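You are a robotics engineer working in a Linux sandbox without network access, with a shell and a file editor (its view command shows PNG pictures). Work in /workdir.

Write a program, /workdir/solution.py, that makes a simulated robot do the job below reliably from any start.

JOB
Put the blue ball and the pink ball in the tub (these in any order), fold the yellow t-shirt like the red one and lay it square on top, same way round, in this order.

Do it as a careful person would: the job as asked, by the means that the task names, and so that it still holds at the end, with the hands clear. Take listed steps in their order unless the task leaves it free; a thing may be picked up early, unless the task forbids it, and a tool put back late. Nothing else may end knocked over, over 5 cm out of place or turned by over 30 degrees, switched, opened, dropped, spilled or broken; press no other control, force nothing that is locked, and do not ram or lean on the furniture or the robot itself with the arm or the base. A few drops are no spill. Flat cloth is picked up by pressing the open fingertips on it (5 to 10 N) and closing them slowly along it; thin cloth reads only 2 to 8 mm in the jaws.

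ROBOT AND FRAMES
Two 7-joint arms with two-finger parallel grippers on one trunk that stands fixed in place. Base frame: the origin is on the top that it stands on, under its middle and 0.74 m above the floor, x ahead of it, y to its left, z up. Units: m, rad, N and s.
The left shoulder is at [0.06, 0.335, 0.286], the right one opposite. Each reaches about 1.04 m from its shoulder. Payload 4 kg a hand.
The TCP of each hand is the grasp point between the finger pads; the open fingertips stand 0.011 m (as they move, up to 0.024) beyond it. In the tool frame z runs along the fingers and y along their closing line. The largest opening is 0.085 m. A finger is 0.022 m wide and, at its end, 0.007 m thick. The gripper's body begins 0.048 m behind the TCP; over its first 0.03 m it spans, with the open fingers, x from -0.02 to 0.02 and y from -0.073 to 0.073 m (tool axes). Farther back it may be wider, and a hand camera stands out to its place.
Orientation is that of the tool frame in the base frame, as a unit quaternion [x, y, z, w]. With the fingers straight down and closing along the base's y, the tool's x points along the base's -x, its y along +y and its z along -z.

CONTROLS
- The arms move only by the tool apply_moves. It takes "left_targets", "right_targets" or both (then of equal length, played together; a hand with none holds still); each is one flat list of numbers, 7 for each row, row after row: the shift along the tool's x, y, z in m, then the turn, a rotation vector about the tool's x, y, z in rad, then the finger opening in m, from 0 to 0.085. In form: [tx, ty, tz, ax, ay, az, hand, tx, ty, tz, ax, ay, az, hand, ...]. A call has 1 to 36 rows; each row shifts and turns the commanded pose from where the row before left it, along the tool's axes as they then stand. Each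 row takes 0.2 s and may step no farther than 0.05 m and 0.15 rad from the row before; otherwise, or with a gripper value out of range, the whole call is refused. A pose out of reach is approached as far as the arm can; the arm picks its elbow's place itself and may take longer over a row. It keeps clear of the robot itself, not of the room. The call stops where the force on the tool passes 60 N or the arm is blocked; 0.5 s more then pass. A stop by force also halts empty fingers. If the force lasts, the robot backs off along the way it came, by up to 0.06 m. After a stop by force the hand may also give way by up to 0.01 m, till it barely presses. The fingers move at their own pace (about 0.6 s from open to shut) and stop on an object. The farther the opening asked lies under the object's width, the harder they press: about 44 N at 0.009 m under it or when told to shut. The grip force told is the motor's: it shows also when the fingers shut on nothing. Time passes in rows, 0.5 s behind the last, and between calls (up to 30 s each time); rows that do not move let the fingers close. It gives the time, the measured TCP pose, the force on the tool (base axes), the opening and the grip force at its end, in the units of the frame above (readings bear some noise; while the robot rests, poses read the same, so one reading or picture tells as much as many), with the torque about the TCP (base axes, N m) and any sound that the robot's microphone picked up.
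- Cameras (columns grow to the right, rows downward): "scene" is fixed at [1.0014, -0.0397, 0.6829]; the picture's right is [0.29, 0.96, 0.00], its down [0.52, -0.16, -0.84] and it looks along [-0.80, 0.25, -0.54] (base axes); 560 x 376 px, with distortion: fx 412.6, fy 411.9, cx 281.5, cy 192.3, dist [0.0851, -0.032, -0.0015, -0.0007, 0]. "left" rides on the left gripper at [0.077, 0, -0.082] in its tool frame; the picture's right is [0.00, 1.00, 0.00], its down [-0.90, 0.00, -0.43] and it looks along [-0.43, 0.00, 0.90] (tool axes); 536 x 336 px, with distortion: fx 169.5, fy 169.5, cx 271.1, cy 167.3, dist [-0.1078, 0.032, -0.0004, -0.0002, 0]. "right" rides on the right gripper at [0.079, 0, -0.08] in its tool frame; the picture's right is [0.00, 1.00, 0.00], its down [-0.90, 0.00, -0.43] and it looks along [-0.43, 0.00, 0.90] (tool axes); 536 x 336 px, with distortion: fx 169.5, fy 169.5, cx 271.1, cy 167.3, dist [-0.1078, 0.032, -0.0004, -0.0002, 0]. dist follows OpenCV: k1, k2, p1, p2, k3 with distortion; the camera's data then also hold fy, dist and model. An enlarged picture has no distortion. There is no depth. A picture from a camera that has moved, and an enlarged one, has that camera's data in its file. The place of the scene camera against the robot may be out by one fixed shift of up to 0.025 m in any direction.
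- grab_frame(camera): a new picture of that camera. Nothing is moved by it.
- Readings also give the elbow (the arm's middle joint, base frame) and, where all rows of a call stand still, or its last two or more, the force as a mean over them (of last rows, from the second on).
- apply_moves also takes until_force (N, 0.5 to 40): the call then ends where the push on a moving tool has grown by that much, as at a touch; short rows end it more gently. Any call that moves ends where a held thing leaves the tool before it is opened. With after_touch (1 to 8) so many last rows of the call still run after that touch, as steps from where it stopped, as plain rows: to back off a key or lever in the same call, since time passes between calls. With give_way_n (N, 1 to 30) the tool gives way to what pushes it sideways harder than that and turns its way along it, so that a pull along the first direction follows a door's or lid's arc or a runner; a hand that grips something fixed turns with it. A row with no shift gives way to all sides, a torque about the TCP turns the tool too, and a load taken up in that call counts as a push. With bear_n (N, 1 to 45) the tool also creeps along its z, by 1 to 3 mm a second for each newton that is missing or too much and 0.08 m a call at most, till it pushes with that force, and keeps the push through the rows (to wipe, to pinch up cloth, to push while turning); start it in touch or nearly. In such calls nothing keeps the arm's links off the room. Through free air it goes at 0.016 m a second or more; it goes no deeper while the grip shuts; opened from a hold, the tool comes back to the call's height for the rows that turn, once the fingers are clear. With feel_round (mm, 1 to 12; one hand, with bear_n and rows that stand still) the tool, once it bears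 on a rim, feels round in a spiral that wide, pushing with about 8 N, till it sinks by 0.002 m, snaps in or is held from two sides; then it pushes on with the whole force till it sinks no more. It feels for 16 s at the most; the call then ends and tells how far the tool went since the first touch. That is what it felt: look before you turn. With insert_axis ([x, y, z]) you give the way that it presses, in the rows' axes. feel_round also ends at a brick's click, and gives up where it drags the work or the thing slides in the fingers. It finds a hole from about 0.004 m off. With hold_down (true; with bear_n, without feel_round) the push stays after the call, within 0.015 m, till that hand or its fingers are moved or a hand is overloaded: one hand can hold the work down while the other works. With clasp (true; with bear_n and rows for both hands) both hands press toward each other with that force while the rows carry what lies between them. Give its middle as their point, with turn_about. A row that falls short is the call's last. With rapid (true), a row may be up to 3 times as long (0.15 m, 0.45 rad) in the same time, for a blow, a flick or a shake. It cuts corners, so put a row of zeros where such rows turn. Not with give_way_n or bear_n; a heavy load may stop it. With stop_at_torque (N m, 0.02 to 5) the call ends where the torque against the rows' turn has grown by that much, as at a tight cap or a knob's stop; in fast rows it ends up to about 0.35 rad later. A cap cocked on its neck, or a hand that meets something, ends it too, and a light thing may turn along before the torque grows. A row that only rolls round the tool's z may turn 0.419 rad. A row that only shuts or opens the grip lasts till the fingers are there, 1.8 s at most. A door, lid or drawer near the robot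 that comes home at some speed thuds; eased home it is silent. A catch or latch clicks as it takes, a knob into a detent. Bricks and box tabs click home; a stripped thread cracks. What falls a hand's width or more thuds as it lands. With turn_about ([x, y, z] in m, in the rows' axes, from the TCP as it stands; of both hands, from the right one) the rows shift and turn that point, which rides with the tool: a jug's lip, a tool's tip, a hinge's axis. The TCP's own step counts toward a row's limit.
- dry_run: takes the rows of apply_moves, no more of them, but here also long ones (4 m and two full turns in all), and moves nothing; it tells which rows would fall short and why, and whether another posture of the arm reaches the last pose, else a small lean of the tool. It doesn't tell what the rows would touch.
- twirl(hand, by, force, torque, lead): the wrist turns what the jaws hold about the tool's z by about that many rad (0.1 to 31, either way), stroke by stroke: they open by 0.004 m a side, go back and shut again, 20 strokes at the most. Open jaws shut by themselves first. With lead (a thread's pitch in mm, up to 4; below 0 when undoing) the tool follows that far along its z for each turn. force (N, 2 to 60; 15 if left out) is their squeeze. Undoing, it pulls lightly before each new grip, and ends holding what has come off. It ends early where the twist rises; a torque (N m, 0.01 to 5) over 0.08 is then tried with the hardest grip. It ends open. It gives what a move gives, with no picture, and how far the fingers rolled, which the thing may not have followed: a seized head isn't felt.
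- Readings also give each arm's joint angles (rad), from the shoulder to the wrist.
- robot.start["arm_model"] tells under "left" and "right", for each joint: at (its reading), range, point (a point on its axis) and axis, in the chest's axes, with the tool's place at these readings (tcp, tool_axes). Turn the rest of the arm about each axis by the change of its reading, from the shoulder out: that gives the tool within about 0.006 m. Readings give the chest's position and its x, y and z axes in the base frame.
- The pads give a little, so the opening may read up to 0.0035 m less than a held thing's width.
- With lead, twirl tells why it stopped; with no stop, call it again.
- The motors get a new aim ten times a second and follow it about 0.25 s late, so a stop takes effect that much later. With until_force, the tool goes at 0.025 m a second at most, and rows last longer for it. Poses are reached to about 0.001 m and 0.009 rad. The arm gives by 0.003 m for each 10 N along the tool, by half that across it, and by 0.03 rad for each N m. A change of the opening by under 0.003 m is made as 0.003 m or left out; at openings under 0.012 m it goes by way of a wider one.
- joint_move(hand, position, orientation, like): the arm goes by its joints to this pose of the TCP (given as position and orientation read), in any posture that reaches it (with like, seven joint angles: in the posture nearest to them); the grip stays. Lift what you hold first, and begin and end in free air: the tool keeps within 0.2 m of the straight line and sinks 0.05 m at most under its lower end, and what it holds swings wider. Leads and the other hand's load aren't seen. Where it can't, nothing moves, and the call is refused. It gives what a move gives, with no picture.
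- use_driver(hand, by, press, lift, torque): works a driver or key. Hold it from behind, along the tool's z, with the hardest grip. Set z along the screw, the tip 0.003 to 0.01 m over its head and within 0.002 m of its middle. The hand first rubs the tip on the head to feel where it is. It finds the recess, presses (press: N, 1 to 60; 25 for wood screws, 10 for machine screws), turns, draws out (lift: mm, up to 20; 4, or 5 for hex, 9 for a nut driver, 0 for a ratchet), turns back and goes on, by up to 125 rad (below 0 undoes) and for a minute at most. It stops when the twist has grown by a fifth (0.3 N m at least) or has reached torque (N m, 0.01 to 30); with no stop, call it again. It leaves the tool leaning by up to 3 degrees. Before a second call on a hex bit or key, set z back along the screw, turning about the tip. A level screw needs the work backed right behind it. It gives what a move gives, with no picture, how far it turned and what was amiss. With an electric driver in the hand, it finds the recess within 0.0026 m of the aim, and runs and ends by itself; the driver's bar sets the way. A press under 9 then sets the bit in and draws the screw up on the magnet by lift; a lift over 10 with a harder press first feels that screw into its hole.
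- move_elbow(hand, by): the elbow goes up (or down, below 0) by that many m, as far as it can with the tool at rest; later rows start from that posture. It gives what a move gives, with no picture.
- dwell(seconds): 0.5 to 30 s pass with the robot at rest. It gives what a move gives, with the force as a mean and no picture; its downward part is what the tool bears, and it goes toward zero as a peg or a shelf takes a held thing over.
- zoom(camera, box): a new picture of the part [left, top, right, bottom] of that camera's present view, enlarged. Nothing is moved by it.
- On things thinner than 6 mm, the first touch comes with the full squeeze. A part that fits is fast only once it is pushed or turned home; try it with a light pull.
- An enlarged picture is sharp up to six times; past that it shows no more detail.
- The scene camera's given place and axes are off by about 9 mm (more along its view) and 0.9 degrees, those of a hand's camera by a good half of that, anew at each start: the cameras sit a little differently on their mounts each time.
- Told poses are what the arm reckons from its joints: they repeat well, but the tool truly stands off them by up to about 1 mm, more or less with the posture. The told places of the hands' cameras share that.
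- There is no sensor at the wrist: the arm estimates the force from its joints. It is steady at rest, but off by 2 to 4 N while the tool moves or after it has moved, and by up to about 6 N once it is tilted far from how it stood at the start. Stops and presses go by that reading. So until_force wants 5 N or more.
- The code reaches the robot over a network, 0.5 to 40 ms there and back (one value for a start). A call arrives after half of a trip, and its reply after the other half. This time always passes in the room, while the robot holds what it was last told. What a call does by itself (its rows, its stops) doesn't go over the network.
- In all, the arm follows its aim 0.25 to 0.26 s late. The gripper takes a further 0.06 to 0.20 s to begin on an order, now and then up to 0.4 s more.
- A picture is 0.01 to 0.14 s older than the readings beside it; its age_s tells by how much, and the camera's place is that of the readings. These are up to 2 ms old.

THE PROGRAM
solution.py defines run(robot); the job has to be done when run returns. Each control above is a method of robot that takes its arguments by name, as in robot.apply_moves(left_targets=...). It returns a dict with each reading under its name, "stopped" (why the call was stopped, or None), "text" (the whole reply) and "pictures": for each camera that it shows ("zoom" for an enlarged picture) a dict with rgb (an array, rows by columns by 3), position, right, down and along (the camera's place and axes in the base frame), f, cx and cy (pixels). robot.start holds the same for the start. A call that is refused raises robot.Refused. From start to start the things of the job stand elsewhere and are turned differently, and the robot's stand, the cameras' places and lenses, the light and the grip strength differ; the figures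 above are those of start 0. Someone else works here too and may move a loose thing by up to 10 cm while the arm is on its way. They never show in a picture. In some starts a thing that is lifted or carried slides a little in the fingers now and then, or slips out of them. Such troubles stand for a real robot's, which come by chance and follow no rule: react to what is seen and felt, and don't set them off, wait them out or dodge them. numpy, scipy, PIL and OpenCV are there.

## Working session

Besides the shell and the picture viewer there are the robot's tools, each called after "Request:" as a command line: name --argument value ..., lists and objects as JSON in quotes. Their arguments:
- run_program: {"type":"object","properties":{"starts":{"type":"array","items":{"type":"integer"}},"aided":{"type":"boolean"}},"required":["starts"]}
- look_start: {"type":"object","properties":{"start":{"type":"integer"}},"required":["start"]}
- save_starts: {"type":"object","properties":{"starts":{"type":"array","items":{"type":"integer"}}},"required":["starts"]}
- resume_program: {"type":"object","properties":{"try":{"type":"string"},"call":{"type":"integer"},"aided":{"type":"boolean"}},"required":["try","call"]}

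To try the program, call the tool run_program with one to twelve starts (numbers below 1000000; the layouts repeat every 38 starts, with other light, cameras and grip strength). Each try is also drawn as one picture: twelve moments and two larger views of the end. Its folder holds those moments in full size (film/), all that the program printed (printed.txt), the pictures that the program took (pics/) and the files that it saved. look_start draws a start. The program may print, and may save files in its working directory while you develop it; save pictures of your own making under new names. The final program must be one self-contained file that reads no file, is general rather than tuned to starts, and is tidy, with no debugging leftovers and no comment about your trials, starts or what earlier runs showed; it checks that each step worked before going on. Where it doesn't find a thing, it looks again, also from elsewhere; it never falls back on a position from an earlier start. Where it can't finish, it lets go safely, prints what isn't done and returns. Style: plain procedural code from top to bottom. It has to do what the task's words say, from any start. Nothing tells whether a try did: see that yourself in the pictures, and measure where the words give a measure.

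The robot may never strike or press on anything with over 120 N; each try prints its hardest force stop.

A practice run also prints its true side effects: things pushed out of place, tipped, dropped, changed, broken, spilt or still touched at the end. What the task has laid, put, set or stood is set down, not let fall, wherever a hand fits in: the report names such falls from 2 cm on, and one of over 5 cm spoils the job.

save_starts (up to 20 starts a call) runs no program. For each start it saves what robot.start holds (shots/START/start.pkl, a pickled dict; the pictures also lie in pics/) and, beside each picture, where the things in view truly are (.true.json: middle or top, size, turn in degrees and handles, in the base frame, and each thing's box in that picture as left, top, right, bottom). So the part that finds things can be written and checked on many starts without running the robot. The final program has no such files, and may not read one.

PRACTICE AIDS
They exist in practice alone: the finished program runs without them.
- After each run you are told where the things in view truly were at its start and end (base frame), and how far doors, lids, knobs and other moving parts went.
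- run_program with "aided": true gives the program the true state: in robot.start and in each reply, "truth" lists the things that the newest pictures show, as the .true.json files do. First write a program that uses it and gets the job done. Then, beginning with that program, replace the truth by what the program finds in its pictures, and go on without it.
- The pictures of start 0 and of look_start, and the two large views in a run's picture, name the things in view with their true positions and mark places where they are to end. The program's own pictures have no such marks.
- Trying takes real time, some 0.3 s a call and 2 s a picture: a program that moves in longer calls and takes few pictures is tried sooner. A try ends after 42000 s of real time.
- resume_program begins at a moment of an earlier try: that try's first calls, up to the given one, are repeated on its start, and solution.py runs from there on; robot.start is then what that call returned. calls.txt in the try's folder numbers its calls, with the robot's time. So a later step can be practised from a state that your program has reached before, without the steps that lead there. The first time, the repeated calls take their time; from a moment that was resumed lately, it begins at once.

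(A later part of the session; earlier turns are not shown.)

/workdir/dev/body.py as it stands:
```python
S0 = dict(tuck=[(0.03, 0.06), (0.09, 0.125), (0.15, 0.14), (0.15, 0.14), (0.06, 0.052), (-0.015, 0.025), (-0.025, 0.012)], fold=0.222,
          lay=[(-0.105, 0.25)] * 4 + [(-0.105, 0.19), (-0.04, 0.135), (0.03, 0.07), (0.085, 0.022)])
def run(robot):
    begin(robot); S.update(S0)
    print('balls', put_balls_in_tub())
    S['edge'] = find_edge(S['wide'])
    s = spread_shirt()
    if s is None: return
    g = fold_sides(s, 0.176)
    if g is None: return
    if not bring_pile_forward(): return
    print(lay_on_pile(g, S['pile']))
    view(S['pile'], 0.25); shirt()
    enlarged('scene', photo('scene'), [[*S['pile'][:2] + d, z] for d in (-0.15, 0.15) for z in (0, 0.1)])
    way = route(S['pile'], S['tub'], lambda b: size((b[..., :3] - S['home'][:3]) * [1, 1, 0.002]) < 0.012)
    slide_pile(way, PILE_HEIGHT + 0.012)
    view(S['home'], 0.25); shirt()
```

```bash
cd /workdir/dev && cat cloth.py; cat /tmp/body.py; cat devlib.py; cat mk.sh
```

```text
# ---------------------------------------------------------------- spreading the shirt

def middle():
    """The middle of the free part of the table."""
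    return np.array([min(S['edge'] - 0.125, 0.28), -0.02])


def see_shirt():
    hand = 'left' if holds_cloth('right') else 'right'
    place = np.array([S['edge'] / 2 + 0.03, 0.03 if hand == 'left' else 0])
    for turn, shift in ((0, 0), (25, 0.12), (-25, -0.15)):
        found = find_shirt(view(place + [0, shift], 0.39, turn, hand))
        shirt() #DEV
        if found is not None:
            return found
    return None


def on_table(place):
    return np.array([min(place[0], S['edge'] - 0.022), place[1]])


def let_go(hands=HANDS):
    """Lower what the hands hold on to the table, open them and lift them off."""
    empty = [hand for hand in hands if S[hand][6] == 0 and not holds_cloth(hand)]
    if empty:
        move(**{hand: [raised(hand), aside(hand)] for hand in empty})
    hands = [hand for hand in hands if holds_cloth(hand)]
    if any(S[hand][2] > 0.1 for hand in hands):
        shift = middle() - np.mean([S[hand][:2] for hand in hands], 0)
        move(**{hand: pose(S[hand][:2] + shift, 0.06) for hand in hands})
    if hands:
        move(**{hand: [pose([min(S[hand][0], S['edge'] + 0.01)], 0.008), pose(grip=0.04), pose(), pose(z=0.11)] for hand in hands}, step=[0.03, 1, 1, 0.04])


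def corner_spot(shirt, hand, cost, depth):
    """Where and which way to pinch the best corner that a hand can reach."""
    flaw, inward = corners(shirt['outline'])
    spots = shirt['outline'] + depth * inward
    cost = np.minimum(flaw, 6) + cost + 100 * np.isinf(flaw) + 200 * np.maximum(spots[:, 0] - S['edge'] + 0.025, 0)
    for _ in range(8):
        i = cost.argmin()
        if pinch_poses({hand: (on_table(spots[i]), nearest(heading(inward[i]), outward(hand, spots[i]), 180))})[1] < 12:
            break
        cost[size(spots - spots[i]) < 0.04] += 100
    return on_table(spots[i]), heading(inward[i])


def draw_out(shirt):
    """Lift the shirt by one corner till it hangs free, and lay it down drawn out long. The right hand keeps hold."""
    place, inward = corner_spot(shirt, 'right', 0, 0.013)
    start, end = np.array([0.21, 0.12]), np.array([min(S['edge'] - 0.03, 0.42), -0.32])
    twist = nearest(heading(end - start) + 70 - inward, 0)
    if not pinch({'right': (place, nearest(inward, 45 - twist / 2, 180))}, 0.03):
        return False
    yaw = np.clip(S['right'][3] + twist, -75, 145)
    way = [pose(z=0.25), pose(start, 0.53, yaw), pose(), pose(start + 0.25 * (end - start), 0.36), pose(start + 0.8 * (end - start), 0.12), pose(end, 0.07)]
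    return move(right=way, rows=[1, 1, 4, 1, 1, 1]) and holds_cloth('right')


def pair_heading():
    return nearest(heading(S['left'][:2] - S['right'][:2]), 90)


def carry(way, span, **options):
    """Move both hands, a span apart, through waypoints (their middle, their height, the heading from right to left)."""
    start, ways = pair_heading(), {hand: [] for hand in HANDS}
    marks = np.array([[*(S['left'][:3] + S['right'][:3]) / 2, start]] + [[*place, z, turn] for place, z, turn in way])
    parts = np.maximum(np.ceil(abs(np.diff(marks[:, 3])) / 20), 1)
    for x, y, z, turn in np.transpose([np.interp(np.arange(1, parts.sum() + 1), np.r_[0, np.cumsum(parts)], column) for column in marks.T]):
        for hand, side in zip(HANDS, (1, -1)):
            place = [x, y] + side * span / 2 * unit(turn)
            ways[hand].append(pose(place, z, np.clip(S[hand][3] + turn - start, *outward(hand, place) + np.array([-135, 135]))))
    return move(**ways, **options) and all(holds_cloth(hand) for hand in HANDS)


def share_out(places, yaw, final):
    """Give two places to the hands, with the closing line along yaw + 90, for a carry that ends at a final heading."""
    choices = []
    for left, right in (places, places[::-1]):
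        start = nearest(heading(left - right), 90)
        spots = {hand: (place, nearest(yaw, (outward(hand, place) + outward(hand, middle()) - final(start) + start) / 2, 180))
                 for hand, place in zip(HANDS, (left, right))}
        choices.append((pinch_poses(spots)[1] + ((start - 90) / 60) ** 2 + (abs(start - final(start)) > 135), spots))
    return min(choices, key=lambda choice: choice[0])[1]


def shake_out(shirt, cost):
    """Give the left hand a corner too, hang the shirt between the hands and lay it down towards the robot."""
    place, inward = corner_spot(shirt, 'left', cost, 0.016)
    done = pinch({'left': (place, nearest(inward, outward('left', place), 180))}, 0.035)
    if done:
        span = np.clip(size(S['left'][:3] - S['right'][:3]), 0.22, 0.39)
        front, here = min(S['edge'], 0.47) - 0.045, (S['left'][:2] + S['right'][:2]) / 2
        way = [([front, 0], 0.44, 90)] * 2 + [([front - 0.02, 0], 0.33, 90), ([front - 0.14, 0], 0.22, 90), ([max(front - 0.29, 0.15), 0], 0.05, 90)]
        done = carry([(here, 0.16, pair_heading())] + way, span + 0.04, step=0.04)
    S['ends'] = [S[hand][:2] for hand in HANDS]
    let_go(['left'] if done else HANDS)


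def lay_from_hem(hem, turn_over):
    """Hang the shirt from the corners of its hem and draw it flat along the table, collar to the right."""
    across, up = (hem[0] - hem[1]) / size(hem[0] - hem[1]), heading(hem[0] - hem[1]) + 90
    places = [on_table(corner - side * 0.02 * across + (0.01 if turn_over else 0.02) * unit(up)) for corner, side in zip(hem, (1, -1))]

    def final(start):
        return 180 * ((nearest(up - start, 0) > 0) != turn_over)

    if not pinch(share_out(places, up + 90, final), 0.03 if turn_over else 0.04):
        return False
    start, turn, x = pair_heading(), final(pair_heading()), middle()[0]
    span, here = max(size(places[0] - places[1]), 0.272), np.mean(places, 0)
    hang = np.array([x + 0.01, -0.18])
    way = [(here + 0.06 * unit(up), 0.14, start), ((here + hang) / 2 + 0.04 * unit(up), 0.36, (2 * start + turn) / 3)] + [(hang, 0.46, turn)] * 4
    return (carry(way, span) and carry([([x + 0.01, -0.15], 0.4, turn), ([x + 0.005, 0.04], 0.16, turn), ([x, 0.15], 0.05, turn),
                                        ([x, 0.21], 0.02, turn)], span, step=0.035))


def extents(along, across, stations):
    """Where a patch begins and ends along one direction, at stations across it."""
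    return np.transpose([[cut.min(initial=0), cut.max(initial=0)] for cut in (along[abs(across - at) < 0.004] for at in stations)])


def gauge(shirt, first=-0.11):
    """Measure a shirt that lies front up, collar to the right. Its print marks the middle, and its near side the way to the hem."""
    if shirt is None or area(shirt['print']) < 0.003:
        return None
    way = 90
    for _ in range(3):
        g = {'frame': (shirt['print'].mean(0), way), 'across': np.linspace(-0.09, 0.09, 13)}
        u, v = in_frame(shirt['patch'], *g['frame']).T
        g['top'], g['hem'] = extents(u, v, g['across'])
        g['along'] = np.linspace(first, np.median(g['hem']) - 0.03, 12)
        g['far'], g['near'] = extents(v, u, g['along'])
        way += np.clip(np.degrees(np.median((g['near'][4:] - g['near'][:-4]) / (g['along'][4] - g['along'][0] + 1e-9))), -15, 15)
    log('GAUGE', np.round(g['frame'][0], 3), round(g['frame'][1]), 'print', round(area(shirt['print']), 4), *(f"{k} {' '.join(map(str, abs(np.round(g[k][::2] * 1000).astype(int))))} |" for k in ('hem', 'top', 'near', 'far'))) #DEV
    return g


def lies_flat(shirt):
    """Whether the shirt lies open and front up, with its collar to the right."""
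    g = gauge(shirt, 0.0)
    if g is None:
        return False
    overhang = from_frame(np.c_[g['along'], g['far']], *g['frame'])[:, 0] > S['edge'] - 0.012
    return (abs(g['frame'][1] - 90) < 15 and g['frame'][0][0] < S['edge'] - 0.09 and (g['hem'] > 0.18).all() and (g['top'] < -0.125).all()
            and (g['near'] > 0.13).all() and (overhang | (g['far'] < -0.13)).all())


def spread_shirt():
    """Work the shirt flat, front up, from whatever state it is in."""
    stage, hem_lays = 0, 0
    for _ in range(S.get('tries', 24)):
        shirt = see_shirt()
        if shirt is None:
            break
        if not holds_cloth('right') and lies_flat(shirt):
            return shirt
        hem, outline = find_hem(shirt, 90 if hem_lays else 0), shirt['outline']
        if hem is not None and hem_lays < 3:
            let_go()
            lay_from_hem(hem, hem_lays > 0 and area(shirt['print']) < 0.0003)
            stage, hem_lays = 0, hem_lays + 1
            let_go()
        elif stage == 0 or not holds_cloth('right'):
            let_go()
            stage, hem_lays = 1, 0
            draw_out(shirt)
        elif stage == 1:
            stage = 2
            shake_out(shirt, -100 * size(outline - S['right'][:2]))
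        else:
            stage = 0
            shake_out(shirt, -100 * abs(in_frame(outline, S['ends'][0], heading(S['ends'][1] - S['ends'][0]))[:, 1]))
    let_go()
    return None


# ---------------------------------------------------------------- folding

def release(way):
    """Open both hands a little and stroke the pinched cloth flat as they leave."""
    return move(**{hand: [pose(grip=0.025), pose(), pose(S[hand][:2] + 0.035 * way, S[hand][2] + 0.002), pose(z=S[hand][2] + 0.09)] for hand in HANDS},
                step=[1, 1, 0.02, 0.045])


def tuck(g, at_hem, at_shoulder, side):
    """Lift one side along its fold line, and set it down so that the flap and the sleeve trail in underneath."""
    way = g['frame'][1]
    places = {'left': from_frame([np.interp(at_hem, g['across'], g['hem']) - 0.02, at_hem], *g['frame']),
              'right': from_frame([np.interp(at_shoulder, g['across'], g['top']) + 0.03, at_shoulder], *g['frame'])}
    if not pinch({hand: (place, nearest(way, outward(hand, place), 180)) for hand, place in places.items()}):
        return False
    inward = unit(way - 90 * side)
    ways = {hand: [pose(places[hand] + apart * unit(way) + a * inward, z) for a, z in S['tuck']] for hand, apart in zip(HANDS, (0.004, -0.004))}
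    return move(**ways, step=0.03, rows=[1, 1, 1, 2, 1, 1, 1]) and all(holds_cloth(hand) for hand in HANDS) and release(-inward)


def fold_sides(shirt, width):
    """Tuck both sides under. Gives the measures of the strip, if it came out straight and of the right width."""
    g, line = gauge(shirt, 0.0), width / 2 - 0.007
    if not tuck(g, np.median(g['near'][-3:]) - 0.16 + line, line, 1) or (g := gauge(see_shirt())) is None:
        return None
    if not tuck(g, np.median(g['near'][-4:]) - width + 0.008, (np.median(g['near'][:4]) - width + 0.008 - line) / 2, -1):
        return None
    return gauge(see_shirt())


def pinch_strip(g, at, spread):
    """Pinch the strip near both its sides; the left hand takes the side to which the spread leads. Gives the place between the hands."""
    centre = np.interp(at, g['along'], (g['near'] + g['far']) / 2)
    spots = {hand: (from_frame([at, centre + side * spread], *g['frame']), g['frame'][1] - 90) for hand, side in zip(HANDS, (1, -1))}
    return from_frame([at, centre], *g['frame']) if pinch(spots, 0.04, 0.002) else None


def make_room(g):
    """Draw the strip away by its shoulders, to make room for the pile at its hem."""
    here = pinch_strip(g, np.interp([-0.06, 0.06], g['across'], g['top']).mean() + 0.03, 0.06)
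    end = [S['station'][0], S['station'][1] - 0.55]
    return here is not None and carry([(here - [0, 0.03], 0.04, 180), (np.add(end, [0, 0.03]), 0.04, 180), (end, 0.014, 180)], 0.124, step=0.03) and release(unit(-90))


def fold_onto_pile(g, pile):
    """Draw the middle of the strip over the pile. The pile stops the hem, so the lower half turns over like a page, and the upper half follows."""
    here = pinch_strip(g, g['top'].min() + S['fold'], S.get('sp', 0.062))
    if here is None:
        return False
    start, along = pair_heading(), unit(pile[2])
    turn = nearest(pile[2] + 90, start, 180)
    way = [(here + a * unit(g['frame'][1]), z, start) for a, z in S['page'][:2]] + [(pile[:2] + a * along, z, turn) for a, z in S['page'][2:]]
    return carry(way, 0.128, step=0.03) and release(along)
S0 = dict(tries=6, tuck=[(0.03, 0.06), (0.09, 0.125), (0.15, 0.14), (0.15, 0.14), (0.07, 0.052), (0.015, 0.022), (0.005, 0.012)], fold=0.222,
          page=[(0.02, 0.07), (0.09, 0.11), (-0.11, 0.125), (0.0, 0.12), (0.06, 0.09), (0.09, 0.062)], station=np.array([0.28, 0.26, 90]))
def run(robot):
    begin(robot); S.update(S0)
    if robot.start['time'] < 1:
        print('balls', put_balls_in_tub())
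        S['edge'] = find_edge(S['wide'])
    else: S['edge'] = 0.47
    s = spread_shirt()
    if s is None: return
    g = fold_sides(s, 0.172)
    if g is None: return
    print(make_room(g))
    if not bring_pile(S['station']): return
    pile_truth()
    g = gauge(see_shirt())
    print(fold_onto_pile(g, S['pile']))
    view(S['pile'], 0.24); report()
    enlarged('scene', photo('scene'), [[*S['pile'][:2] + d, z] for d in (-0.15, 0.15) for z in (0, 0.1)])
    turn_pile(S['pile'], S['home'][2])
    view(S['pile'], 0.24); report()
    S['pile'][:3] = [*S['red']['centre'][:2], S['red']['yaw'] - 90]
    slide_pile(route(S['pile'], S['tub'], lambda b: size((b[..., :3] - S['home'][:3]) * [1, 1, 0.002]) < 0.012), PILE_HEIGHT + 0.012)
    view(S['home'], 0.24); report()

import time, pickle, os
def log(*a):
    with open('log.txt', 'a') as f: print(*a, file=f)

def note(part):
    r = S['reply']; n = len(next(iter(part.values())))
    full = {h: part.get(h, np.tile(S[h], (n, 1))) for h in HANDS}
    st = strain(full)
    log(f"[t={r['time']:.1f} n={n-1} real {time.time()-S.get('t0', time.time()):.0f}s strain {st.max():.3f}@{np.unravel_index(st.argmax(), st.shape)[1]}]", r['stopped'] or '')
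    S['t0'] = time.time()
    for h, P in part.items():
        m = measured(h, P[-1, 3])
        log(f"     {h[0].upper()} {np.round(P[-1,:3],3).tolist()} yaw {P[-1,3]:.0f} lean {np.round(P[-1,4:6]).tolist()} err {np.round((m-P[-1,:6])[:3]*1000).tolist()} w={r[h+'_grip_width']} F={r[h+'_wrist_force']} q7={np.degrees(r[h+'_joint angles'][6])*(1 if h=='right' else -1):.0f} elb {np.round(r[h+'_elbow']-arm(h,P[-1:])[0][0,8],2).tolist()}")
    extra = [l for l in r['text'].split('\n') if not l.startswith(('time', 'left_', 'right_', 'chest', 'left joints', 'right joints'))]
    if extra: log('   ', extra)

def variant(n, tag):
    for k in range(999):
        try:
            os.makedirs(f'/workdir/dev/lock/{tag}_{k}'); print('VARIANT', k % n); log('VARIANT', k % n); return k % n
        except FileExistsError: pass

def truth(name, r=None):
    return [t for t in (r or S['robot'].start)['truth'] if t['name'] == name and 'centre' in t][0]

def shirt(r=None):
    try: t = truth('yellow t-shirt', r or S['seen'])
    except (IndexError, KeyError): log('SHIRT not seen'); return
    log('SHIRT', t['centre'], t['own_corners'], 'neck', t['neck'], 'open', t['lies_open'], 'top', t['top_z'])
    return t

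def overview(c, r=0.27, h='right', z=0.45, yaw=None):
    c = np.array([c[0], c[1], 0.0]); s = 1 if h == 'right' else -1
    move(**{h: viewpoint(c + [0, -0.05 * s, z], c, 90 * s if yaw is None else yaw)})
    p = photo(h); shirt()
    return enlarged(h, p, [c + [r, r, 0], c - [r, r, 0]])

def pair(c, z, ang, d):
    """left and right poses of a two-hand hold; ang is the heading from right to left"""
    return np.r_[np.array(c) + unit(ang) * d / 2, z], np.r_[np.array(c) - unit(ang) * d / 2, z]


def top(c, h='right', z=0.0, r=(0.2, 0.3), yaw=0):
    move(**{h: [pose(z=max(S[h][2], z + 0.1)), viewpoint([c[0] + 0.05, c[1], 0.42], [c[0] - 0.06, c[1], z], yaw)]})
    p = photo(h); shirt()
    return enlarged(h, p, [[c[0] + r[0], c[1] + r[1], z], [c[0] - r[0], c[1] - r[1], z]])


def pile_truth():
    for t in S['seen'].get('truth', []):
        if t['name'] == 'folded red t-shirt': S['red'] = t; log('RED', t['centre'], t['yaw'])

def report():
    pile_truth(); t = shirt()
    if t and 'red' in S:
        r = S['red']; o = np.array(r['centre'][:2]); a = r['yaw'] - 90
        f = lambda p: np.round(np.r_[in_frame(np.array(p[:2]), o, a), p[2]] * 1000).astype(int).tolist()
        log('REL box', [f(c)[:2] for c in t['corners']], 'top', t['top_z'])
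        log('REL centre', f(t['centre']), 'corners', [f(c) for c in t['own_corners']], 'neck', f(t['neck']))
#!/bin/bash
cd /workdir/dev; cat core.py vision.py steps.py cloth.py devlib.py - > /workdir/solution.py
```

```bash
cd /workdir/dev && cat rep.py pack.py fake.py /tmp/f.py; ls /workdir/runs | tail -5; ls /workdir/runs/030_start25 /workdir/runs/030_start25/pics | head -80
```

```text
"""rep.py RUNPREFIX [from] [res]: shirt looks and the last zooms in one picture, and the measures"""
import sys,glob,re,os; sys.path.insert(0,'/workdir/dev')
from states import *
a=sys.argv[1:]+[None]*4; box=(0.03,0.5,-0.33,0.25); r=float(a[2] or 0.0015); ims=[]; L=[]; rows=[]
for d in sorted(glob.glob('/workdir/runs/%s*'%a[0])):
    t=open(d+'/log.txt').read(); print(d); print('\n'.join(l[:170] for l in t.split('\n') if re.match(r'HEM|GAUGE|   (hem|top|near|far|SHORT)|REL|RED|PILE|VARIANT|PACK', l) or 'stopped in' in l and l[0]=='['))
    lk=looks(d); H=int((box[1]-box[0])/r)
    for f in lk[int(a[1] or 0):]:
        ims.append(grid(topview(loadpic(f),*box,r,0.006),*box,r)); L.append(d.split('start')[1]+' '+os.path.basename(f)[:3])
    rest=[f for f in sorted(glob.glob(d+'/pics/*zoom.png')) if lk and f>lk[-1] or not lk][-3:]
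    for f in rest:
        im=cv2.imread(f); w=int((box[3]-box[2])/r); s=H/im.shape[0]; im=cv2.resize(im,None,fx=s,fy=s); x=max(0,(im.shape[1]-w)//2); ims.append(im[:H,x:x+w]); L.append(os.path.basename(f)[:3])
montage(ims,'/workdir/view/a.png',int(a[3] or 4),1,L)
"""top views of pile looks in the true frame of the red shirt"""
import sys,glob,re,os; sys.path.insert(0,'/workdir/dev')
from top import *
def packview(f, c, yaw, z, r=0.0008, R=0.16):
    pic=loadpic(f); a=np.arange(-R,R,r); U,V=np.meshgrid(a,a,indexing='ij'); e1=unit(yaw-90); e2=unit(yaw)
    P=np.dstack([c[0]+U*e1[0]+V*e2[0], c[1]+U*e1[1]+V*e2[1], np.full_like(U,z)])
    uv=project(pic,P).astype(np.float32); im=cv2.remap(pic['rgb'],uv[...,0],uv[...,1],cv2.INTER_LINEAR)[...,::-1].copy()
    px=lambda u,v:(int((v+R)/r),int((u+R)/r))
    cv2.rectangle(im,px(-0.1145,-0.0945),px(0.1145,0.0945),(255,0,0),1)
    cv2.rectangle(im,px(-0.1395,-0.1195),px(0.1395,0.1195),(0,0,255),1)
    return im
if __name__=='__main__':
    ims=[]
    for d in sorted(glob.glob('/workdir/runs/%s*'%sys.argv[1])):
        R=re.findall(r'RED (\[.*?\]) ([-\d.]+)',open(d+'/log.txt').read())
        fs=[f for f in sorted(glob.glob(d+'/pics/*zoom.png')) if json.load(open(f[:-4]+'.json'))['position'][0]<0.8][-len(R):]
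        ims+=[packview(f,eval(c),float(y),0.042 if i==0 else 0.055) for i,(f,(c,y)) in enumerate(zip(fs,R))]
    montage(ims,'/workdir/view/a.png',int((sys.argv+[3])[2]),1)
"""a perfect kinematic robot with the least-norm arm, printing the planner's log"""
import sys, pickle, os, numpy as np, re
sys.path.insert(0, '/workdir'); sys.path.insert(0, '/workdir/dev')
import solution as m
from solution import *
class Fake:
    class Refused(Exception): pass
    def __init__(s, k=25):
        s.start = pickle.load(open(f'/workdir/shots/{k}/start.pkl', 'rb')); s.r = dict(s.start); s.r['text'] = 'time'; s.r['stopped'] = None
    def apply_moves(s, **kw):
        s.r = dict(s.r)
        for h in HANDS:
            if h + '_targets' not in kw: continue
            rows = np.reshape(kw[h + '_targets'], (-1, 7)); p = np.array(s.r[h + '_position']); R = Rot.from_quat(s.r[h + '_orientation'])
            assert len(rows) <= 36
            for w in rows:
                assert size(w[:3]) <= 0.05 and size(w[3:6]) <= 0.15, w
                p = p + R.apply(w[:3]); R = R * Rot.from_rotvec(w[3:6])
            s.r[h + '_position'] = p; s.r[h + '_orientation'] = R.as_quat(); s.r[h + '_grip_width'] = max(rows[-1, 6], 0.004)
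        s.r['time'] += 0.2 * len(rows) + 0.5
        return s.r
    def grab_frame(s, camera): return s.start
    def zoom(s, camera, box): return {'pictures': {'zoom': s.start['pictures'][camera]}}
LOG = []
def setup(edge=0.47):
    LOG.clear(); m.log = lambda *a: LOG.append(' '.join(map(str, a)))
    m.rows_with_elbow_up = lambda h, p: len(p) - 1
    S.clear(); begin(Fake()); S['edge'] = edge
    move(left=aside('left'), right=aside('right')); LOG.clear()
def show():
    print(re.sub(r'\n     ', ' ', re.sub(r' err .*| real \d+s', '', '\n'.join(LOG)))); LOG.clear()
def worst():
    w = [(float(a), int(b)) for a, b in re.findall(r'strain ([\d.]+)@(\d+)', '\n'.join(LOG))]; LOG.clear(); return w
import sys,glob,time; sys.path.insert(0,'/workdir/dev')
from fake import *
setup(); S.update(S0); view([0.26,-0.02],0.39); LOG.clear()
lay_from_hem(np.array([[0.398, 0.142], [0.424, -0.158]]),0); show()
def G(x,y,w=0.085): return {'frame':(np.array([x,y]),90),'across':np.linspace(-0.09,0.09,13),'top':np.full(13,-0.19),'hem':np.full(13,0.235),'along':np.linspace(-0.11,0.2,12),'near':np.full(12,w),'far':np.full(12,-w)}
setup(); S.update(S0); view([0.26,0],0.39); LOG.clear(); tuck(G(0.28,0.02),0.08,0.08,1); view([0.26,0],0.39); tuck(G(0.27,0.02),-0.08,-0.08,-1); view([0.26,0],0.39); print(worst())
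make_room(G(0.27,0.02)); show()
for sp in (0.062,-0.062):
    setup(); S.update(S0); S['sp']=sp; view([0.26,0],0.39); LOG.clear(); fold_onto_pile(G(0.28,-0.13),np.array([0.28,0.26,90])); show()
for a,b in ((10,90),(90,10),(-30,90),(90,-30)):
    setup(); S.update(S0); view([0.28,0.4],0.39); LOG.clear(); t=time.time(); turn_pile(np.array([0.28,0.26,a]),b); print(a,b,round(time.time()-t,1)); show()
029_start25
029_start8
030_start25
031_start25
032_start25
/workdir/runs/030_start25:
calls.txt
film
film.png
log.txt
pics
printed.txt
solution.py

/workdir/runs/030_start25/pics:
062_left.json
062_left.png
063_zoom.json
063_zoom.png
075_right.json
075_right.png
076_zoom.json
076_zoom.png
084_right.json
084_right.png
085_zoom.json
085_zoom.png
095_right.json
095_right.png
096_zoom.json
096_zoom.png
098_left.json
098_left.png
099_zoom.json
099_zoom.png
107_left.json
107_left.png
108_zoom.json
108_zoom.png
116_left.json
116_left.png
117_zoom.json
117_zoom.png
118_scene.json
118_scene.png
119_zoom.json
119_zoom.png
128_left.json
128_left.png
129_zoom.json
129_zoom.png
```

View /workdir/start0/pics/000_scene.png

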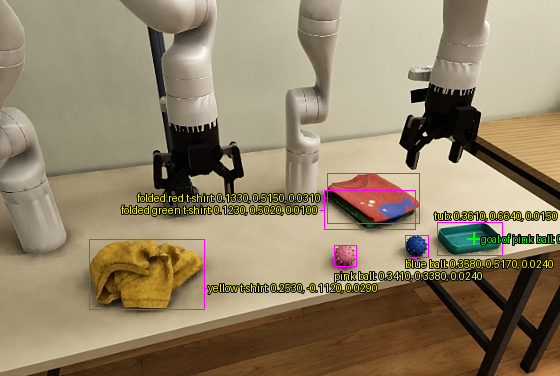

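```bash
cd /workdir/dev && sed -i "s/S.get('sp', 0.062)/S.get('sp', -0.062)/" cloth.py && sed -i 's/station=np.array(\[0.28, 0.26, 90\])/station=np.array([0.29, 0.25, 90])/' /tmp/body.py && ./mk.sh < /tmp/body.py && sed -i 's/0.28,0.26/0.29,0.25/g; s/for sp in (0.062,-0.062)/for sp in (-0.062,)/' /tmp/f.py && python3 /tmp/f.py
```

```text
[t=15.1 n=25 strain 0.000@0]  L [0.38, 0.12, 0.0] yaw -85 lean [0.0, -0.0] R [0.402, -0.14, 0.0] yaw -85 lean [0.0, -0.0]
[t=20.6 n=25 strain 0.000@34]  L [0.154, -0.18, 0.46] yaw 0 lean [0.0, -14.0] R [0.426, -0.18, 0.46] yaw 0 lean [5.0, 8.0]
[t=24.7 n=18 strain 0.000@0]  L [0.144, 0.21, 0.02] yaw 0 lean [-23.0, 8.0] R [0.416, 0.21, 0.02] yaw 0 lean [-5.0, 17.0]
[(0.0, 0), (0.0, 0), (0.0, 0), (0.0, 0), (0.0, 0), (0.0, 0), (0.0, 0), (0.0, 0)]
[t=45.1 n=22 strain 0.000@37]  L [0.21, -0.14, 0.003] yaw 0 lean [20.0, 0.0] R [0.33, -0.14, 0.003] yaw 0 lean [-20.0, -0.0]
[t=47.2 n=8 strain 0.000@37]  L [0.228, -0.3, 0.014] yaw 0 lean [18.0, -18.0] R [0.352, -0.3, 0.014] yaw 0 lean [-17.0, 2.0]
[t=48.9 n=6 strain 0.000@33]  L [0.228, -0.335, 0.104] yaw 0 lean [15.0, -26.0] R [0.352, -0.335, 0.104] yaw 0 lean [-17.0, 5.0]
[t=14.1 n=20 strain 0.001@17]  L [0.342, -0.098, 0.003] yaw 15 lean [-19.0, -5.0] R [0.218, -0.098, 0.002] yaw -30 lean [13.0, -7.0]
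[t=18.6 n=20 strain 0.000@36]  L [0.354, 0.34, 0.062] yaw 15 lean [-10.0, -12.0] R [0.226, 0.34, 0.062] yaw -30 lean [4.0, 20.0]
[t=20.3 n=6 strain 0.000@25]  L [0.354, 0.375, 0.152] yaw 15 lean [-9.0, -12.0] R [0.226, 0.375, 0.152] yaw -30 lean [-0.0, 24.0]
10 90 1.5
TURN [np.float64(0.3), np.float64(553.6), np.float64(3.8), np.float64(2.4)]
[t=15.9 n=36 strain 0.005@9]  L [0.296, 0.388, 0.008] yaw 61 lean [-11.0, -3.0] R [0.284, 0.112, 0.008] yaw 61 lean [0.0, 0.0]
[t=19.0 n=13 strain 0.000@0]  L [0.228, 0.398, 0.14] yaw 90 lean [-15.0, -3.0] R [0.352, 0.102, 0.14] yaw 90 lean [0.0, 0.0]
90 10 1.7
TURN [np.float64(0.3), np.float64(3.9), np.float64(0.8), np.float64(787.2)]
[t=15.9 n=36 strain 0.005@9]  L [0.427, 0.262, 0.008] yaw 32 lean [-0.0, -2.0] R [0.153, 0.238, 0.008] yaw 32 lean [-5.0, 11.0]
[t=18.6 n=11 strain 0.007@21]  L [0.447, 0.215, 0.14] yaw 10 lean [1.0, -4.0] R [0.133, 0.285, 0.14] yaw 10 lean [-13.0, 19.0]
-30 90 1.5
TURN [np.float64(0.5), np.float64(4764.1), np.float64(2.3), np.float64(164.7)]
[t=15.9 n=36 strain 0.015@25]  L [0.354, 0.372, 0.008] yaw 35 lean [-10.0, -5.0] R [0.226, 0.128, 0.008] yaw 35 lean [-3.0, 5.0]
[t=19.4 n=15 strain 0.000@0]  L [0.228, 0.398, 0.14] yaw 90 lean [-15.0, -5.0] R [0.352, 0.102, 0.14] yaw 90 lean [-2.0, 3.0]
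90 -30 1.5
TURN [np.float64(73.8), np.float64(4.0), np.float64(0.8), np.float64(165.5)]
[t=15.9 n=36 strain 0.025@0]  L [0.172, 0.325, 0.008] yaw -0 lean [-27.0, -1.0] R [0.408, 0.175, 0.008] yaw 180 lean [0.0, 0.0]
[t=22.0 n=28 strain 0.013@0]  L [0.42, 0.326, 0.14] yaw -120 lean [-10.0, -2.0] R [0.16, 0.174, 0.14] yaw 60 lean [0.0, 0.0]
```

Request:
resume_program --try "030_start25" --call 46 --aided true

```text
start 25: the program ran to its end; ended at 332 s after 124 calls; force stops 1, the hardest at 60 N; side effects: ld pile was pushed out of place; picture: runs/033_start25/film.png
truly, at the start (base frame, m): blue ball middle [0.311, 0.327, 0.024], turned 6.0 degrees; tub top [0.38, 0.583, 0.004], turned 82.0 degrees; pink ball middle [0.336, 0.225, 0.024], turned -5.0 degrees; yellow t-shirt middle [0.276, -0.096, 0.029], its own corners (two of the hem, then the upper outer ends) [[0.345, -0.065, 0.002], [0.314, -0.058, 0.001], [0.224, -0.13, 0.001], [0.357, -0.026, 0.002]], the middle of its top edge [0.344, -0.114, 0.036], 22% lying open; tub middle [0.38, 0.583, 0.015], turned 82.0 degrees; folded red t-shirt middle [0.127, 0.548, 0.031], turned 101.0 degrees; folded green t-shirt middle [0.116, 0.536, 0.01], turned 99.0 degrees
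truly, at the end (base frame, m): blue ball middle [0.383, 0.618, 0.028], turned 79.0 degrees; tub top [0.379, 0.585, 0.004], turned 82.0 degrees; pink ball middle [0.381, 0.545, 0.028], turned -62.0 degrees; yellow t-shirt middle [0.288, -0.149, 0.009], its own corners (two of the hem, then the upper outer ends) [[0.296, 0.075, 0.002], [0.244, 0.072, 0.003], [0.244, -0.198, 0.008], [0.291, -0.248, 0.001]], the middle of its top edge [0.304, -0.342, 0.002], 49% lying open; folded red t-shirt middle [0.185, 0.449, 0.03], turned 117.0 degrees; folded green t-shirt middle [0.183, 0.445, 0.01], turned 112.0 degrees; tub middle [0.379, 0.585, 0.015], turned 82.0 degrees
True
```

```bash
cd /workdir/dev && python3 rep.py 033; tail -60 /workdir/runs/033_start25/log.txt | cut -c1-220
```

```text
/workdir/runs/033_start25
HEM 0.14 [[0.398, 0.14], [0.424, -0.158]]
GAUGE [0.272 0.022] 89 print 0.0042 hem 205 205 206 206 207 207 212 | top 183 200 190 190 197 191 182 | near 160 160 161 161 160 158 | far 166 164 165 159 158 162 |
GAUGE [0.272 0.022] 89 print 0.0042 hem 205 205 206 206 207 207 212 | top 183 200 190 190 197 191 182 | near 160 160 161 161 160 158 | far 166 164 165 159 158 162 |
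GAUGE [0.239 0.02 ] 91 print 0.004 hem 229 232 232 232 232 239 233 | top 183 196 190 188 190 195 181 | near 88 83 83 84 84 81 | far 208 193 165 164 160 165 |
GAUGE [0.25  0.019] 91 print 0.0042 hem 228 235 236 235 233 232 231 | top 0 197 190 187 189 194 179 | near 99 90 90 91 91 88 | far 79 76 80 79 81 82 |
PILE [ 0.131  0.547 12.339  0.207  0.175]
[t=206.3 n=36 real 6s strain 0.045@0] stopped in row 19 (left hand): the force on the tool passed its limit at 60 N (the readings are from after the stop); the commanded 
   SHORT
PILE [ 0.19   0.445 26.565  0.206  0.172]
   SHORT
   SHORT
   SHORT
PILE [ 0.187  0.445 28.301  0.207  0.172]
   SHORT
   SHORT
   SHORT
PILE [ 0.19   0.444 26.565  0.205  0.172]
   SHORT
   SHORT
   SHORT
PILE [ 0.19   0.444 26.565  0.205  0.172]
   SHORT
   SHORT
   SHORT
PILE [ 0.19   0.444 26.565  0.205  0.172]
   SHORT
   SHORT
   SHORT
    ['stops so far: 1, the hardest at 60 N']
   ELBOW left 0.06 0.4 -> [0.01 0.32] 1.7 s
[t=284.2 n=7 real 5s strain 0.000@0] 
     L [0.216, 0.448, 0.226] yaw 82 lean [-1.0, 6.0] err [0.0, 1.0, 0.0] w=0.0851 F=[0.6, -1.6, -1.7] q7=85 elb [-0.04, 0.14, -0.02]
    ['stops so far: 1, the hardest at 60 N']
   ELBOW left 0.14 0.34 -> [0.07 0.25] 1.5 s
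[t=287.3 n=5 real 4s strain 0.000@0] 
     L [0.22, 0.431, 0.276] yaw 52 lean [2.0, 3.0] err [-0.0, 1.0, 1.0] w=0.0851 F=[-0.4, -0.6, -0.4] q7=56 elb [-0.04, 0.16, -0.02]
    ['stops so far: 1, the hardest at 60 N']
   ELBOW left 0.17 0.28 -> [0.09 0.19] 1.5 s
[t=290.3 n=5 real 4s strain 0.000@0] 
     L [0.223, 0.414, 0.326] yaw 23 lean [5.0, 1.0] err [-1.0, 1.0, 0.0] w=0.0851 F=[0.4, -2.3, -1.1] q7=30 elb [-0.04, 0.19, -0.03]
    ['stops so far: 1, the hardest at 60 N']
   ELBOW left 0.19 0.24 -> [0.12 0.16] 1.5 s
[t=292.9 n=3 real 3s strain 0.001@9] 
     L [0.226, 0.403, 0.356] yaw 6 lean [7.0, 0.0] err [-0.0, 1.0, 1.0] w=0.0851 F=[0.3, -0.7, -1.5] q7=10 elb [-0.03, 0.18, -0.02]
    ['stops so far: 1, the hardest at 60 N']
   ELBOW left 0.18 0.19 -> [0.1  0.11] 1.5 s
[t=295.3 n=2 real 3s strain 0.002@9] 
     L [0.227, 0.4, 0.366] yaw 0 lean [8.0, 0.0] err [-0.0, 1.0, 1.0] w=0.0851 F=[0.5, -0.9, -1.2] q7=-7 elb [-0.04, 0.12, -0.01]
    ['stops so far: 1, the hardest at 60 N']
PILE [ 0.19   0.444 26.565  0.205  0.172]
[t=301.7 n=25 real 10s strain 0.065@0] 
     L [0.199, 0.493, 0.037] yaw 117 lean [-5.0, 11.0] err [5.0, -10.0, 53.0] w=0.0851 F=[-0.3, -1.0, 1.3] q7=66 elb [-0.02, -0.14, 0.01]
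    ['left hand out of reach, approached as far as the arm can: row 23 (row 23: joint 4 at its end (1 is at the shoulder); short by 0.024 m and 0.0 rad)', 'stops so far: 1, the hardest at 60 N']
   SHORT
[t=304.3 n=4 real 3s strain 0.065@0] 
     L [0.199, 0.493, 0.037] yaw 117 lean [-5.0, 11.0] err [6.0, -10.0, 54.0] w=0.0851 F=[0.4, -1.6, 0.7] q7=63 elb [-0.02, -0.15, 0.01]
    ['left hand out of reach, approached as far as the arm can: row 2 (row 2: joint 4 at its end (1 is at the shoulder); short by 0.025 m and 0.0 rad)', 'stops so far: 1, the hardest at 60 N']
   SHORT
   ELBOW left 0.12 0.15 -> [0.12 0.15] 0.8 s
[t=307.5 n=22 real 4s strain 0.065@0] 
     L [0.289, 0.353, 0.037] yaw 117 lean [-5.0, 11.0] err [-85.0, 130.0, 53.0] w=0.0851 F=[-0.2, -2.0, 0.6] q7=63 elb [-0.06, -0.04, 0.02]
    ['left hand out of reach, approached as far as the arm can: row 1 (row 1: joint 4 at its end (1 is at the shoulder); short by 0.008 m and 0.0 rad)', 'stops so far: 1, the hardest at 60 N']
   SHORT
[t=309.2 n=3 real 3s strain 0.041@0] 
     L [0.211, 0.468, 0.168] yaw 117 lean [-5.0, 11.0] err [0.0, 0.0, 0.0] w=0.0851 F=[-0.5, -1.0, -1.1] q7=76 elb [0.06, -0.1, -0.01]
    ['stops so far: 1, the hardest at 60 N']
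[t=314.3 n=22 real 7s strain 0.002@9] 
     L [0.227, 0.4, 0.366] yaw 0 lean [8.0, 0.0] err [0.0, 0.0, -0.0] w=0.0851 F=[-0.9, -1.3, -1.0] q7=-41 elb [0.04, -0.05, -0.0]
    ['stops so far: 1, the hardest at 60 N']
PILE [ 0.19   0.444 26.565  0.205  0.172]
[t=321.8 n=25 real 11s strain 0.065@0] 
     L [0.199, 0.493, 0.037] yaw 117 lean [-5.0, 11.0] err [5.0, -9.0, 47.0] w=0.0851 F=[-1.0, -1.3, 0.5] q7=164 elb [-0.13, 0.19, -0.07]
    ['left hand out of reach, approached as far as the arm can: row 23 (row 23: joint 4 at its end (1 is at the shoulder); short by 0.018 m and 0.0 rad)', 'stops so far: 1, the hardest at 60 N']
   SHORT
   ELBOW left 0.16 0.17 -> [0.16 0.17] 0.8 s
[t=326.3 n=4 real 6s strain 0.065@0] 
     L [0.199, 0.493, 0.037] yaw 117 lean [-5.0, 11.0] err [5.0, -8.0, 47.0] w=0.0851 F=[-0.8, -2.0, 0.8] q7=164 elb [-0.13, 0.18, -0.07]
    ['left hand out of reach, approached as far as the arm can: row 2 (row 2: joint 4 at its end (1 is at the shoulder); short by 0.018 m and 0.0 rad)', 'stops so far: 1, the hardest at 60 N']
   SHORT
   ELBOW left 0.15 0.2 -> [0.15 0.2 ] 0.9 s
[t=330.1 n=15 real 5s strain 0.065@0] 
     L [0.257, 0.424, 0.037] yaw 122 lean [-6.0, 10.0] err [-54.0, 61.0, 46.0] w=0.0851 F=[-0.6, -1.3, 0.9] q7=151 elb [-0.15, 0.15, -0.0]
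    ['left hand out of reach, approached as far as the arm can: row 1 (row 1: joint 4 at its end (1 is at the shoulder); short by 0.007 m and 0.0 rad)', 'stops so far: 1, the hardest at 60 N']
   SHORT
   ELBOW left 0.15 0.15 -> [0.15 0.13] 1.0 s
[t=332.2 n=3 real 3s strain 0.042@0] 
     L [0.212, 0.47, 0.161] yaw 116 lean [-6.0, 11.0] err [-0.0, -0.0, -0.0] w=0.0851 F=[0.0, -1.1, -0.8] q7=132 elb [-0.03, 0.13, -0.02]
    ['stops so far: 1, the hardest at 60 N']
```

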